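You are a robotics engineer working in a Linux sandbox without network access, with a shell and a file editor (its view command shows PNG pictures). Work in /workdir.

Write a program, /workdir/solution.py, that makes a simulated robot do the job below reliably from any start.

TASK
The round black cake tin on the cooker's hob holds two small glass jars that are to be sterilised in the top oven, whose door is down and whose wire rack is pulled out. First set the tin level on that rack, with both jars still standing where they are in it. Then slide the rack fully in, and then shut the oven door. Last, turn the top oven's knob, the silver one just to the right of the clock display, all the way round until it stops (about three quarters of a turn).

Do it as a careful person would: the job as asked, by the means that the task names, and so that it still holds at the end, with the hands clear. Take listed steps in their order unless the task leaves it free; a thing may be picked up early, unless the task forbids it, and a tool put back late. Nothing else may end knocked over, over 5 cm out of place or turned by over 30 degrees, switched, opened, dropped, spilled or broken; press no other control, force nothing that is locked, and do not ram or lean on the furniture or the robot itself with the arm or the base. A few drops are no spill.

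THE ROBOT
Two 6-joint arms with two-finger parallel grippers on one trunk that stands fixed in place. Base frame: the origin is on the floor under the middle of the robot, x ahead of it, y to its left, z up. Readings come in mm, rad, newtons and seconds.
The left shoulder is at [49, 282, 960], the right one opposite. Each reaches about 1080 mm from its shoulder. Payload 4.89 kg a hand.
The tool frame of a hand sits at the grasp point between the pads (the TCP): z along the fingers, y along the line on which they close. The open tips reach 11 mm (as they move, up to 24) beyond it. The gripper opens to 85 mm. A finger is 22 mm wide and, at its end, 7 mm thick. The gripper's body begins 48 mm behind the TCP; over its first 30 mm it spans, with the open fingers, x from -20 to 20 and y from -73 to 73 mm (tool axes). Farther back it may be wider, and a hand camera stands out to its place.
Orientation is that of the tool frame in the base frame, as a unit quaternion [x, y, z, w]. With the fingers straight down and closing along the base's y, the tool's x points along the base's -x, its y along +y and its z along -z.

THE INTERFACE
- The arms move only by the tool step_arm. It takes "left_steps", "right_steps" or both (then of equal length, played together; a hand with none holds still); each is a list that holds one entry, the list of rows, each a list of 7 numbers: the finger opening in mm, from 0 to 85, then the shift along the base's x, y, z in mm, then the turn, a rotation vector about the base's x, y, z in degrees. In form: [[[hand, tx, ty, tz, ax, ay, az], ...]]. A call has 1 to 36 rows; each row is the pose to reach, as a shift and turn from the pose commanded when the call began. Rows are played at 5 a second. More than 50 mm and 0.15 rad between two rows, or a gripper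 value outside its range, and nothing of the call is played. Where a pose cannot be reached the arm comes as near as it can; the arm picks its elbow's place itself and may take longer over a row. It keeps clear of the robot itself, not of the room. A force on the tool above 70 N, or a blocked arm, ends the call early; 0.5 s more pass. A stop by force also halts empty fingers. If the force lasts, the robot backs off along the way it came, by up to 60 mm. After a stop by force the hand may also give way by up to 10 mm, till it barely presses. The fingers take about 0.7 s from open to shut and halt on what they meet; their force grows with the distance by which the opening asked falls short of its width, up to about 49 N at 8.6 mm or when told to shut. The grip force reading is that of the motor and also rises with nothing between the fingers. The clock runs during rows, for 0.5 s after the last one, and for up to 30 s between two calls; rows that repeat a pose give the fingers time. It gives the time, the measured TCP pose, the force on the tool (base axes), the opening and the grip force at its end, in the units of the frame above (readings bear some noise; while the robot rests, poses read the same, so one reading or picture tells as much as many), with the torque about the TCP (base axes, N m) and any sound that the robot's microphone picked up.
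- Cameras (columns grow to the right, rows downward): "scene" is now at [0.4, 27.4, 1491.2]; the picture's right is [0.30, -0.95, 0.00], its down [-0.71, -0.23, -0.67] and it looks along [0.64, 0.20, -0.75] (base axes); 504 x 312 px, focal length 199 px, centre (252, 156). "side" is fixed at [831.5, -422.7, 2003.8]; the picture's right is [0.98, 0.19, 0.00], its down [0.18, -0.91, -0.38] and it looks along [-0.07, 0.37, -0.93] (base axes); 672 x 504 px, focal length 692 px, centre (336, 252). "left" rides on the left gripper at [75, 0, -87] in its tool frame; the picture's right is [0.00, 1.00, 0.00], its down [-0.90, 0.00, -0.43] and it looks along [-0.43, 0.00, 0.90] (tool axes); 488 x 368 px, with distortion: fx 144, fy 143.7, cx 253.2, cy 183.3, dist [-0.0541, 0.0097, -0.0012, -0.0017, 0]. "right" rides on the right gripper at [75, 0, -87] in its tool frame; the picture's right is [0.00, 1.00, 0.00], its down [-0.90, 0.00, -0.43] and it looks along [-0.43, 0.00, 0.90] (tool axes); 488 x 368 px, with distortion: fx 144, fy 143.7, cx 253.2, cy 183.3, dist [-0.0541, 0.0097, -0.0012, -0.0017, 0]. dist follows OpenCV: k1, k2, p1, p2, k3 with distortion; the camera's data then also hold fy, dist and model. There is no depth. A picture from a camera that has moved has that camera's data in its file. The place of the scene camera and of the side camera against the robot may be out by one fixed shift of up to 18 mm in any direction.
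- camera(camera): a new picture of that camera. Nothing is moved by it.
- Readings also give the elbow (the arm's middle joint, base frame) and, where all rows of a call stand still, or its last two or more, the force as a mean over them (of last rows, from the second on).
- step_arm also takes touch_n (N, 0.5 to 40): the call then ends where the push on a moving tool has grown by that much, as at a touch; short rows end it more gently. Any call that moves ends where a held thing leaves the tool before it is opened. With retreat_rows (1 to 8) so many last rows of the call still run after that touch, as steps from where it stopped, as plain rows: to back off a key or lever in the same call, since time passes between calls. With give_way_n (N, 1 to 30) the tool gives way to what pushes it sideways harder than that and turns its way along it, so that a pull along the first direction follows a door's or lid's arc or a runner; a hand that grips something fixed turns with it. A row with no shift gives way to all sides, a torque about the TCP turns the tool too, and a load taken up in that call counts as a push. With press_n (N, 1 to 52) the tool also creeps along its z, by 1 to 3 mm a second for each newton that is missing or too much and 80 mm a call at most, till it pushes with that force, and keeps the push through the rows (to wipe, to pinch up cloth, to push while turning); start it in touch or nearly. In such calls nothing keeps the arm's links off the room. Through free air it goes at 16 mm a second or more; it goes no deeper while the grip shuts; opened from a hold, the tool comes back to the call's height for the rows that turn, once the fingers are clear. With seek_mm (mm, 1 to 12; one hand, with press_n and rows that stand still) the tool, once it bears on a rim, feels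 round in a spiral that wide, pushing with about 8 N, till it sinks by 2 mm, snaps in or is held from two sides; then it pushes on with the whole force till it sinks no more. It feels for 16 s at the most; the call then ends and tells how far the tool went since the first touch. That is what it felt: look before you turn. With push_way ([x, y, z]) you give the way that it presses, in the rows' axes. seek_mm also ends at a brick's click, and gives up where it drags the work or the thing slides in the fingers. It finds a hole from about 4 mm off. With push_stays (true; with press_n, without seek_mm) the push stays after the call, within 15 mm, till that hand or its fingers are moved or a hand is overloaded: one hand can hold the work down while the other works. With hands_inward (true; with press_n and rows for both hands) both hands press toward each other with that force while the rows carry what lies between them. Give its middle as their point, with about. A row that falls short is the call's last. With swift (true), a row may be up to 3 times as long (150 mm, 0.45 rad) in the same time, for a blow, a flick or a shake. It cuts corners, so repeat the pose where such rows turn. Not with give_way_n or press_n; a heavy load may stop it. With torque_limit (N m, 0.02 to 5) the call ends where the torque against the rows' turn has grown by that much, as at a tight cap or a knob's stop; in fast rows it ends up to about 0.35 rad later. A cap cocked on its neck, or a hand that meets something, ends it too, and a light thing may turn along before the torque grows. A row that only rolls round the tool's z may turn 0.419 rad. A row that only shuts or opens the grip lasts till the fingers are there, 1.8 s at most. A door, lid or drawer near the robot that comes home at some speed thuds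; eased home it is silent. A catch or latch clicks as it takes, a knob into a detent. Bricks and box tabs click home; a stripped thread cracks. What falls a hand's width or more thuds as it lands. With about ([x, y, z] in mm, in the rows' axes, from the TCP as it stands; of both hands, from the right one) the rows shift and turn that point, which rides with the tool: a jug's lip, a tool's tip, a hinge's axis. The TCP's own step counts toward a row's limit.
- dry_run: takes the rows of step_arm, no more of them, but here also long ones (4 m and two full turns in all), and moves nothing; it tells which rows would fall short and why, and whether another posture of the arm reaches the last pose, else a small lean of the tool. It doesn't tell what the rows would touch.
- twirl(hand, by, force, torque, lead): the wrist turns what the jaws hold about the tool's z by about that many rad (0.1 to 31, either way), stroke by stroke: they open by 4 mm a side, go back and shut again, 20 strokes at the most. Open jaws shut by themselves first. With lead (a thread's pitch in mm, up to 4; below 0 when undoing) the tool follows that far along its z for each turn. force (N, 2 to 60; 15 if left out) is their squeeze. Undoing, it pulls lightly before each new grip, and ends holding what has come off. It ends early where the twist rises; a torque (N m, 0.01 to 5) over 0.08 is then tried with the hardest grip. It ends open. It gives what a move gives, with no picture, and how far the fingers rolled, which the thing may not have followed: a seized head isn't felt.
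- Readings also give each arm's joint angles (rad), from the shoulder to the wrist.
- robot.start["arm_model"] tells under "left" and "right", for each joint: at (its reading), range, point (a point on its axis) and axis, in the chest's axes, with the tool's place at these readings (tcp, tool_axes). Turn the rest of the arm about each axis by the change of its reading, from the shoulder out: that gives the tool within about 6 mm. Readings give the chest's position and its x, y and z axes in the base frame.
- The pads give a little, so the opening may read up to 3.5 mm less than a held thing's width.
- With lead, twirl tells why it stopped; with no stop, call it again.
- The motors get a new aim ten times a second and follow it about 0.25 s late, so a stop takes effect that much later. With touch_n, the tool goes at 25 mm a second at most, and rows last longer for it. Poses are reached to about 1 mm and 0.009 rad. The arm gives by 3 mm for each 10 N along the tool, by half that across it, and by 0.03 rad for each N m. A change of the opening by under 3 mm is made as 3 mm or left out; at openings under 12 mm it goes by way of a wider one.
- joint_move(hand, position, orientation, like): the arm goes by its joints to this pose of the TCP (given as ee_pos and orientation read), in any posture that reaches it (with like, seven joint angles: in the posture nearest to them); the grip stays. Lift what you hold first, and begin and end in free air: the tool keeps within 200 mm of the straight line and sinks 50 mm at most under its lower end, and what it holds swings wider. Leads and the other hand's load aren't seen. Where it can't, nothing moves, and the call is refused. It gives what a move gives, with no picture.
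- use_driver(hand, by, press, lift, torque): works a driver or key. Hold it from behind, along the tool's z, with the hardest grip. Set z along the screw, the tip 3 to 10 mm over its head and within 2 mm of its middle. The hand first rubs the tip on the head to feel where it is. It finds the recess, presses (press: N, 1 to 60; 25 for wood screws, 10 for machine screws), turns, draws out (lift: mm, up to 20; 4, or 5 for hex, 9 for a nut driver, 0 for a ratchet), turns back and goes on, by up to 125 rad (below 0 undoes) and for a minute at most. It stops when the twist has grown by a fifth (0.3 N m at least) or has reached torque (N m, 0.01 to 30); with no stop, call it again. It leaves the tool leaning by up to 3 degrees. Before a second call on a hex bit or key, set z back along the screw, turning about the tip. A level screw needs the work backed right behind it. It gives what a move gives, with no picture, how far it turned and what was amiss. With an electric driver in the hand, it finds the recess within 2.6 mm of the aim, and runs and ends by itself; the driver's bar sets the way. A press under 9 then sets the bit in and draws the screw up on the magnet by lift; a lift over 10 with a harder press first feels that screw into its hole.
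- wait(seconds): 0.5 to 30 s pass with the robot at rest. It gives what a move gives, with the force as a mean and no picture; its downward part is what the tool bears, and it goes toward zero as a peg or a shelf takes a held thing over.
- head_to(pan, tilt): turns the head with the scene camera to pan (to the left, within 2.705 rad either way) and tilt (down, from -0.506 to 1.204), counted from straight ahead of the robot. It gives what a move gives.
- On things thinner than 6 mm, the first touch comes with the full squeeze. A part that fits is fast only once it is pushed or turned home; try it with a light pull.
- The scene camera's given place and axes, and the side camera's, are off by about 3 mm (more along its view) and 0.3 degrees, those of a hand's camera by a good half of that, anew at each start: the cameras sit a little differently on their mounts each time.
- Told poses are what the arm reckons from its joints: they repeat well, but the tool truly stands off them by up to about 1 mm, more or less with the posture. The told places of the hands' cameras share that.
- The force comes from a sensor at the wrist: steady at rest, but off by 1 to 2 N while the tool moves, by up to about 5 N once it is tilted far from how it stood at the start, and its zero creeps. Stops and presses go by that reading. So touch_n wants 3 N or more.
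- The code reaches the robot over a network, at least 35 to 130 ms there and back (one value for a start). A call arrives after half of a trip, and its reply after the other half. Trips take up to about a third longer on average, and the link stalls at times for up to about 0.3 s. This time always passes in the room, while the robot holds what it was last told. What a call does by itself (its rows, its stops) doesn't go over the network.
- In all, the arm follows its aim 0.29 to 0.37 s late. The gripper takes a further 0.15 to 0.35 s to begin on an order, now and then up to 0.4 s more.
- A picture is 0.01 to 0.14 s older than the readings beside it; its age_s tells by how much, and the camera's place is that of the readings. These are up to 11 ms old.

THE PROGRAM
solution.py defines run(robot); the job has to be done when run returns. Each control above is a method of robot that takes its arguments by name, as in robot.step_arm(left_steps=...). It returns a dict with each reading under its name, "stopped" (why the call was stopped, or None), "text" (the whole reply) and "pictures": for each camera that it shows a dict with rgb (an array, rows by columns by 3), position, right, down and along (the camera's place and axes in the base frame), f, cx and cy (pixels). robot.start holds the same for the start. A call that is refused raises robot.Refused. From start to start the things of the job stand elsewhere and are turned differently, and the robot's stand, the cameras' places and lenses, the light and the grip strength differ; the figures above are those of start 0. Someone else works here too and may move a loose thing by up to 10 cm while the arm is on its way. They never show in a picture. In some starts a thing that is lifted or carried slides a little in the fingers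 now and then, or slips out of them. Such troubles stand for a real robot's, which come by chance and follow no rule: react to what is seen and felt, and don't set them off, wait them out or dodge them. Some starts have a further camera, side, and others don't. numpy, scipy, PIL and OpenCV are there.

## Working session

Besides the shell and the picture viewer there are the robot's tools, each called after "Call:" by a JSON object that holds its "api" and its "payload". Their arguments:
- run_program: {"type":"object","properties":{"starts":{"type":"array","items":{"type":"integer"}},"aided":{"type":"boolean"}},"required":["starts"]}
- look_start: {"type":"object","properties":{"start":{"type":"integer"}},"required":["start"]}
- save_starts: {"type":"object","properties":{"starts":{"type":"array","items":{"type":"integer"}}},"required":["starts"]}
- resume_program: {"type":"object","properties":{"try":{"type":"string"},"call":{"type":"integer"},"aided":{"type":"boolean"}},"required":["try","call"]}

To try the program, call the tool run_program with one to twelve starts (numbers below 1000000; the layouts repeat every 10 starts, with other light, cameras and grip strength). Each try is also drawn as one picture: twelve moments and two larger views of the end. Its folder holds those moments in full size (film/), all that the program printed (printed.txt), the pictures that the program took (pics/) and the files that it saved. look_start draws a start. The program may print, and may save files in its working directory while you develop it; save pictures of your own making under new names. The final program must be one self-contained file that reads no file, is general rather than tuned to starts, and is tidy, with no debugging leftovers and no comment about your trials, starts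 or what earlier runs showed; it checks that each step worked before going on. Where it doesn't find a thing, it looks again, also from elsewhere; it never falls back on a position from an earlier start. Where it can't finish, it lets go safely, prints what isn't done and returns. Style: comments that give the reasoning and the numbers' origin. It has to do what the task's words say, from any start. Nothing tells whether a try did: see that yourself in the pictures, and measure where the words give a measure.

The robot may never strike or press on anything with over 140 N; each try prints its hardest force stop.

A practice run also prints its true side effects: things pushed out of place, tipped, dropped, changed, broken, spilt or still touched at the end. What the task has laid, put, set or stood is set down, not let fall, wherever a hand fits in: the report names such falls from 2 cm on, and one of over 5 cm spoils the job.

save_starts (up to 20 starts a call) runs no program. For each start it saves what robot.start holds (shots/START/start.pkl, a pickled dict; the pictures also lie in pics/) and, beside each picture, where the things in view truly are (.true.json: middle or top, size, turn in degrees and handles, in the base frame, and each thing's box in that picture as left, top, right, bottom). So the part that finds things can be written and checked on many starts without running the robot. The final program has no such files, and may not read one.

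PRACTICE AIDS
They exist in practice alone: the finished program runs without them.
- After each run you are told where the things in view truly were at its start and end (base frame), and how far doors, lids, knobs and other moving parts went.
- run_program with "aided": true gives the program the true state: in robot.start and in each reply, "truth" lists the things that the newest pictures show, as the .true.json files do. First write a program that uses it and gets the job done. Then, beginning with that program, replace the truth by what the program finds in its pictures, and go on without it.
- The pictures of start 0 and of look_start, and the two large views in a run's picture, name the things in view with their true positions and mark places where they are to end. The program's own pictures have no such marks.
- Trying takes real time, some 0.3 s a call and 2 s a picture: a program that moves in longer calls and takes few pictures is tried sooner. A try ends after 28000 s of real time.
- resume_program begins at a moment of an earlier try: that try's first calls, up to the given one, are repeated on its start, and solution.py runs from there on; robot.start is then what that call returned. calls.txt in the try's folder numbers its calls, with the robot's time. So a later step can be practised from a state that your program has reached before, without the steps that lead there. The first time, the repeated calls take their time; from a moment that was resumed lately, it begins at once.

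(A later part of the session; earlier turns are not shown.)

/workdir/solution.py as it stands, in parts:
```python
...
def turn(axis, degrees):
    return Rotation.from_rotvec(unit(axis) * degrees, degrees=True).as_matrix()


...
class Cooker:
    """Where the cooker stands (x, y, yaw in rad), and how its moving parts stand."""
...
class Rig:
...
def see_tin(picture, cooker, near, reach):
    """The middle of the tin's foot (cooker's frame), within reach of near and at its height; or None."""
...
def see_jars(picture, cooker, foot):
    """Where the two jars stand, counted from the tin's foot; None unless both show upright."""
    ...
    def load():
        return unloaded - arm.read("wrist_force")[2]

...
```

View /workdir/s100.png

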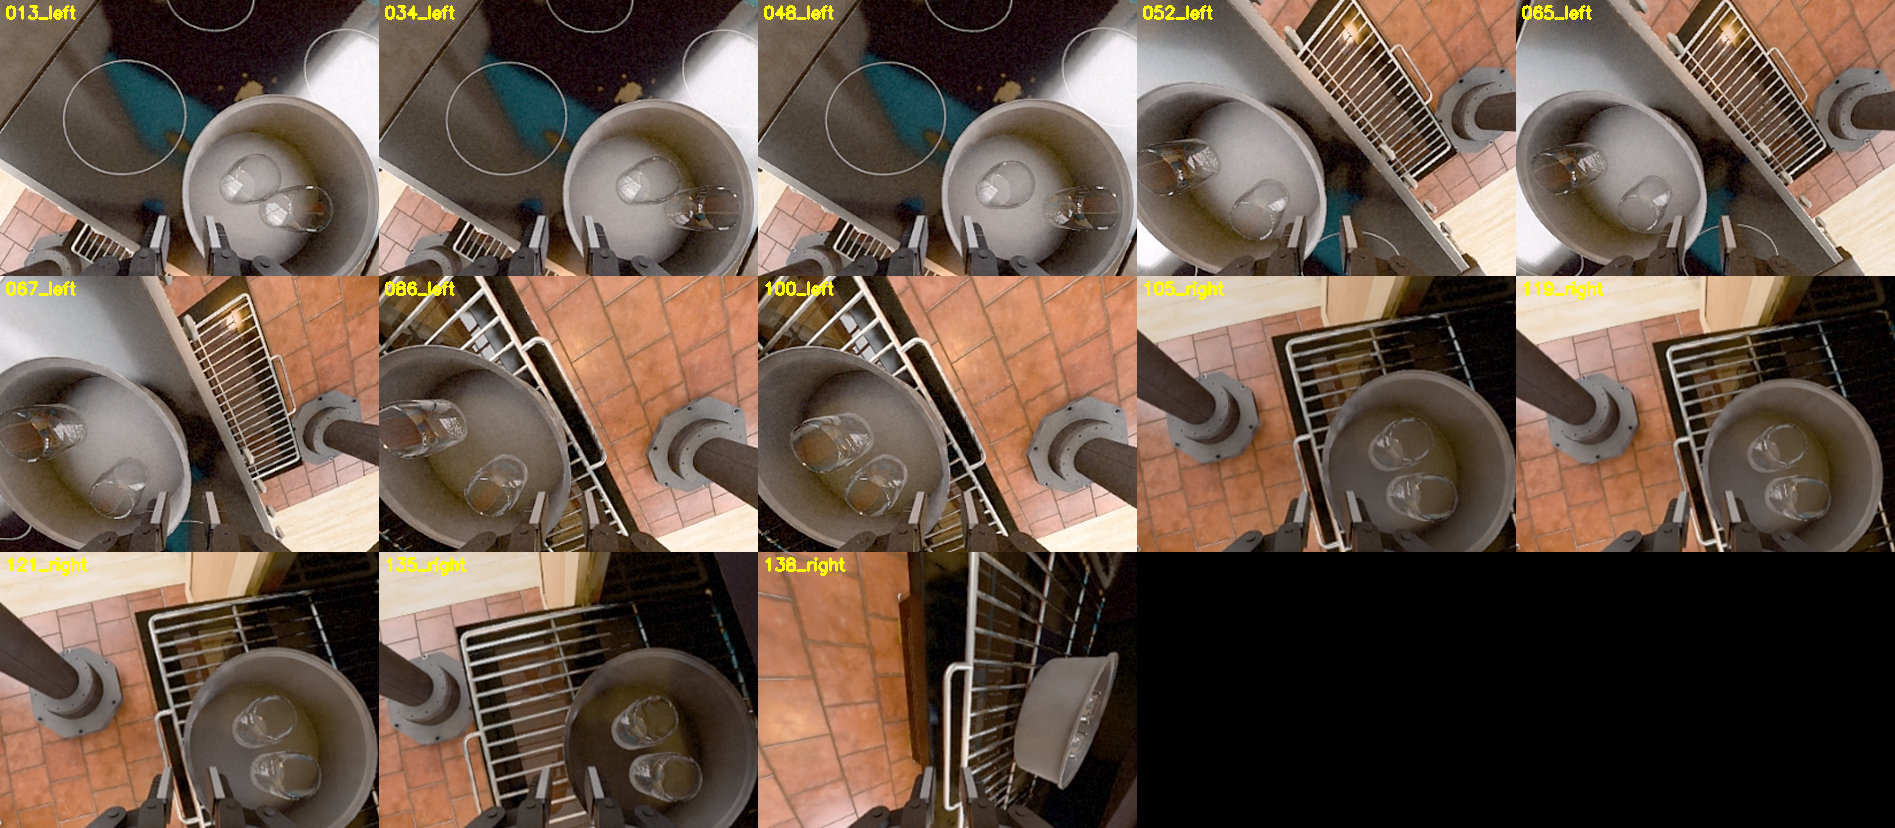

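View /workdir/s105.png

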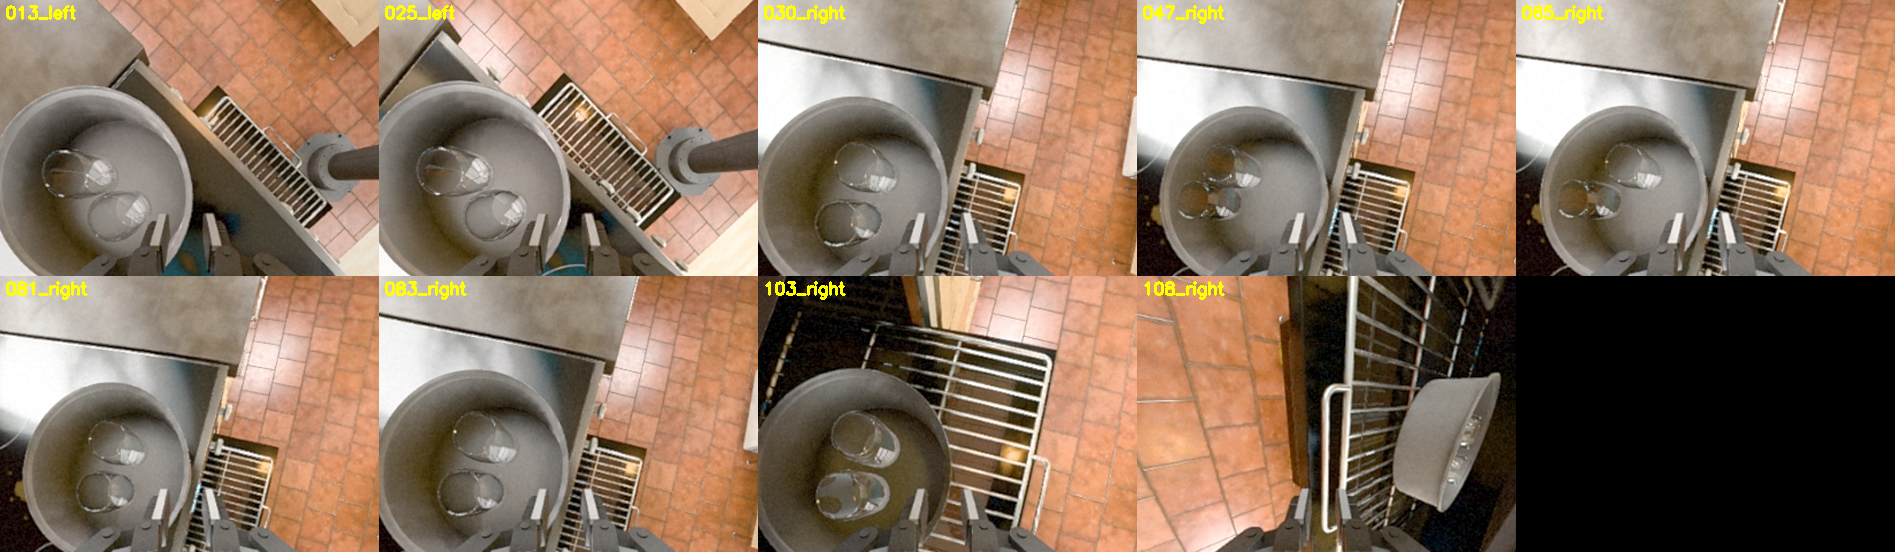

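```bash
cd /workdir && cat > meas.py <<'EOF'
import json,cv2,numpy as np,sys
import importlib.util
sp=importlib.util.spec_from_file_location('S','solution.py');S=importlib.util.module_from_spec(sp);sp.loader.exec_module(S)
def pic(s,n):
    p=json.load(open(f'runs/022_start{s}/pics/{n}.json'));p['position']=np.array(p['position'])
    p['rgb']=cv2.imread(f'runs/022_start{s}/pics/{n}.png')[...,::-1].copy();return p
# true knob place, cooker yaw, tin's turn (end - start), first / last picture
T={100:((911,-30),45,-1,'013_left','135_right'),101:((623,-565),0,2,'011_right','034_right'),102:((875,5),45,3,'014_left','053_right'),
103:((622,-665),0,0,'022_right','045_right'),104:((875,5),45,1,'011_right','032_right'),105:((875,5),45,1,'013_left','103_right'),
106:((911,-30),45,19,'013_left','036_left'),107:((911,41),45,-2,'013_left','036_left'),108:((946,-65),45,0,'014_left','056_right'),109:((840,41),45,-2,'014_left','034_left')}
def jars(c,p,level,spin=0):
    f=S.see_tin(p,c,np.array([250 if level==S.HOB_Z else -50,0,level]),330 if level==S.HOB_Z else 200)
    j=S.see_jars(p,c,f)
    j=j@S.turn(S.UP,spin)
    return f,j[np.argsort(j[:,1])][:,:2]
true=np.array([[0,-32],[0,32]])
C={}
for s,(k,yaw,spin,a,b) in T.items():
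    o=np.array([*k,0])-S.turn(S.UP,yaw)@np.array([S.KNOB_D+11,S.OVEN_KNOB_L,0]);c=C[s]=S.Cooker(o[0],o[1],np.radians(yaw))
    f0,j0=jars(c,pic(s,a),S.HOB_Z);f1,j1=jars(c,pic(s,b),S.RACK_Z,spin)
    print(s,'first',j0.round().tolist(),'last',j1.round().tolist(),'off true home',np.linalg.norm(j1-true,axis=1).round(),'foot',f1.round())
for s,names in ((100,[('034_left',911),('048_left',911),('052_left',911),('065_left',911),('067_left',911),('086_left',610),('100_left',610),('105_right',610),('119_right',610),('121_right',610)]),(105,[('025_left',911),('030_right',911),('047_right',911),('065_right',911),('081_right',911)]),(102,[('026_left',911),('032_right',911)])):
    for n,l in names:
        f,j=jars(C[s],pic(s,n),l);print(s,n,f.round(),j.round().tolist(),np.linalg.norm(j-true,axis=1).round())
EOF
python3 meas.py; for s in 100 102 104; do echo == $s; awk '{printf "%s:%s(%s) ", $1, $4, $2}' runs/022_start$s/calls.txt | sed 's/step_arm//g'; echo; done
```

```text
100 first [[2.0, -34.0], [-2.0, 30.0]] last [[7.0, -36.0], [-3.0, 32.0]] off true home [8. 3.] foot [  6.  -0. 610.]
101 first [[0.0, -30.0], [2.0, 30.0]] last [[-1.0, -32.0], [1.0, 32.0]] off true home [1. 1.] foot [-19.   2. 610.]
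102 first [[0.0, -34.0], [4.0, 32.0]] last [[-4.0, -32.0], [-0.0, 30.0]] off true home [4. 2.] foot [-163.   -1.  610.]
103 first [[4.0, -32.0], [2.0, 34.0]] last [[2.0, -30.0], [-2.0, 36.0]] off true home [3. 4.] foot [-16.  -0. 610.]
104 first [[0.0, -32.0], [0.0, 32.0]] last [[1.0, -30.0], [1.0, 34.0]] off true home [2. 2.] foot [-159.   -5.  610.]
105 first [[4.0, -32.0], [0.0, 30.0]] last [[1.0, -36.0], [2.0, 26.0]] off true home [4. 7.] foot [  5.  -1. 610.]
106 first [[2.0, -32.0], [2.0, 32.0]] last [[-0.0, -32.0], [-1.0, 34.0]] off true home [0. 2.] foot [-46.   1. 610.]
107 first [[2.0, -32.0], [-4.0, 28.0]] last [[-1.0, -32.0], [1.0, 34.0]] off true home [1. 2.] foot [-50.  -3. 610.]
108 first [[0.0, -38.0], [2.0, 30.0]] last [[2.0, -32.0], [2.0, 30.0]] off true home [2. 3.] foot [  3.   1. 610.]
109 first [[4.0, -34.0], [-2.0, 30.0]] last [[3.0, -32.0], [1.0, 34.0]] off true home [3. 2.] foot [-48.  -1. 610.]
100 034_left [145. -85. 911.] [[24.0, -66.0], [12.0, 8.0]] [42. 27.]
100 048_left [145. -86. 911.] [[24.0, -66.0], [-6.0, 30.0]] [42.  6.]
100 052_left [146. -87. 911.] [[26.0, -64.0], [0.0, 30.0]] [41.  2.]
100 065_left [149. -85. 911.] [[28.0, -64.0], [-4.0, 34.0]] [43.  4.]
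100 067_left [149. -85. 911.] [[30.0, -62.0], [-4.0, 30.0]] [42.  4.]
100 086_left [-98.  -6. 610.] [[26.0, -62.0], [0.0, 34.0]] [40.  2.]
100 100_left [-99.  -6. 610.] [[8.0, -30.0], [0.0, 34.0]] [8. 2.]
100 105_right [-98.  -6. 610.] [[4.0, -32.0], [-2.0, 32.0]] [4. 2.]
100 119_right [-97.  -7. 610.] [[8.0, -34.0], [-2.0, 34.0]] [8. 3.]
100 121_right [-97.  -7. 610.] [[8.0, -34.0], [-2.0, 32.0]] [8. 2.]
105 025_left [105. -84. 911.] [[2.0, -34.0], [4.0, 32.0]] [3. 4.]
105 030_right [106. -83. 911.] [[2.0, -32.0], [2.0, 34.0]] [2. 3.]
105 047_right [107. -83. 911.] [[38.0, -28.0], [60.0, 24.0]] [38. 61.]
105 065_right [107. -84. 911.] [[6.0, -36.0], [60.0, 24.0]] [ 7. 61.]
105 081_right [108. -84. 911.] [[6.0, -36.0], [2.0, 30.0]] [7. 3.]
102 026_left [106. -32. 911.] [[4.0, -32.0], [0.0, 32.0]] [4. 0.]
102 032_right [104. -31. 911.] [[0.0, -34.0], [-2.0, 34.0]] [2. 3.]
== 100
1:(2.8) 2:(4.6) 3:(8.1) 4:camera(8.2) 5:(10.8) 6:camera(10.8) 7:(17.7) 8:(19.6) 9:(26.7) 10:camera(26.7) 11:(28.1) 12:(32.3) 13:(33.8) 14:(35.9) 15:(37.3) 16:(38.2) 17:(39.3) 18:(40.3) 19:(41.4) 20:(42.5) 21:(43.5) 22:(44.6) 23:(45.7) 24:(46.7) 25:(49.2) 26:(51.9) 27:camera(51.9) 28:(53.9) 29:(59.8) 30:(60.8) 31:(64.3) 32:(67.0) 33:(68.2) 34:(70.5) 35:(72.3) 36:(77.4) 37:camera(77.4) 38:(86.4) 39:(89.0) 40:camera(89.1) 41:(90.4) 42:(94.7) 43:(96.3) 44:(98.6) 45:(99.8) 46:(100.9) 47:(102.0) 48:(104.9) 49:(107.6) 50:camera(107.6) 51:(110.2) 52:camera(110.3) 53:(111.6) 54:(116.1) 55:(117.8) 56:(119.1) 57:(121.7) 58:(132.0) 59:(134.1) 60:(138.1) 61:(141.4) 62:(144.8) 63:(148.5) 64:(149.6) 65:(152.3) 66:(155.0) 67:camera(155.0) 68:(161.8) 69:(163.5) 70:(168.2) 71:(169.2) 72:(172.7) 73:(176.0) 74:(177.4) 75:(179.5) 76:(184.2) 77:(190.1) 78:camera(190.2) 79:(197.2) 80:(198.9) 81:(203.2) 82:camera(203.2)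 83:(204.5) 84:(209.0) 85:(210.7) 86:(211.8) 87:(213.0) 88:(214.1) 89:(215.2) 90:(216.3) 91:(217.3) 92:(219.6) 93:(222.3) 94:camera(222.4) 95:(224.1) 96:camera(224.1) 97:(225.4) 98:(229.7) 99:(231.3) 100:(232.4) 101:(234.0) 102:(239.1) 103:(242.6) 104:(243.7) 105:(244.7) 106:(247.1) 107:(249.8) 108:camera(249.8) 109:(251.6) 110:(257.1) 111:camera(257.1) 112:(258.2) 113:(261.1) 114:(262.5) 115:(270.4) 116:(276.1) 117:(277.5) 118:(279.2) 119:(281.1) 120:(282.7) 121:(288.6) 122:(289.6) 123:(293.1) 124:(301.0) 125:(305.6) 126:(308.1) 127:(309.8) 128:(314.6) 129:camera(314.7) 130:(317.5) 131:camera(317.6) 132:(318.8) 133:(321.2) 134:(322.7) 135:(330.0) 136:(333.9) 137:(335.2) 138:(336.6) 139:(339.3) 140:(345.8) 
== 102
1:(2.9) 2:(5.1) 3:(8.7) 4:camera(8.8) 5:(11.5) 6:camera(11.6) 7:(18.4) 8:(20.4) 9:(25.2) 10:camera(25.4) 11:(26.8) 12:(31.4) 13:(33.2) 14:(36.4) 15:(37.6) 16:(38.8) 17:(40.8) 18:(43.6) 19:camera(43.7) 20:(49.2) 21:(57.2) 22:(59.0) 23:camera(59.1) 24:(60.5) 25:(65.1) 26:(66.9) 27:(68.1) 28:(69.8) 29:(77.9) 30:(80.1) 31:(84.3) 32:(87.7) 33:(90.5) 34:(91.7) 35:(92.9) 36:(94.0) 37:(96.6) 38:(99.4) 39:camera(99.5) 40:(101.6) 41:(109.9) 42:(115.0) 43:camera(115.2) 44:(116.6) 45:(121.2) 46:(123.0) 47:(124.3) 48:(125.9) 49:(133.6) 50:(137.2) 51:(138.4) 52:(139.6) 53:(142.0) 54:(144.8) 55:camera(144.9) 56:(146.9) 57:(153.2) 58:camera(153.3) 59:(154.5) 60:(157.7) 61:(159.3) 62:(167.2) 63:(172.8) 64:(174.4) 65:(176.0) 66:(178.0) 67:(180.0) 68:(186.8) 69:(188.0) 70:(191.6) 71:(199.6) 72:(204.8) 73:(207.2) 74:(209.2) 75:(214.3) 76:camera(214.5) 77:(217.4) 78:camera(217.5) 79:(218.8) 80:(221.6) 81:(223.4) 82:(231.2) 83:(234.8) 84:(236.2) 85:(238.0) 86:(240.8) 87:(247.2) 
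== 104
1:(2.9) 2:(5.0) 3:(8.5) 4:camera(8.6) 5:(11.2) 6:camera(11.3) 7:(18.4) 8:camera(18.5) 9:(19.9) 10:(24.2) 11:(25.9) 12:(27.6) 13:(29.1) 14:(38.5) 15:(40.6) 16:(44.7) 17:(48.0) 18:(50.1) 19:(51.2) 20:(52.3) 21:(53.5) 22:(55.4) 23:(58.1) 24:camera(58.2) 25:(67.1) 26:(72.2) 27:camera(72.2) 28:(73.5) 29:(78.1) 30:(80.0) 31:(81.2) 32:(82.7) 33:(90.2) 34:(93.9) 35:(95.0) 36:(96.2) 37:(98.8) 38:(101.5) 39:camera(101.5) 40:(103.4) 41:(109.6) 42:camera(109.7) 43:(110.8) 44:(113.7) 45:(115.3) 46:(123.2) 47:(128.4) 48:(129.9) 49:(131.6) 50:(133.5) 51:(135.1) 52:(142.7) 53:(143.8) 54:(147.3) 55:(155.3) 56:(160.0) 57:(162.5) 58:(164.5) 59:(169.4) 60:camera(169.4) 61:(172.3) 62:camera(172.4) 63:(173.7) 64:(176.4) 65:(178.8) 66:(187.1) 67:(190.2) 68:(191.5) 69:(193.1) 70:(195.8) 71:(202.3) 
```

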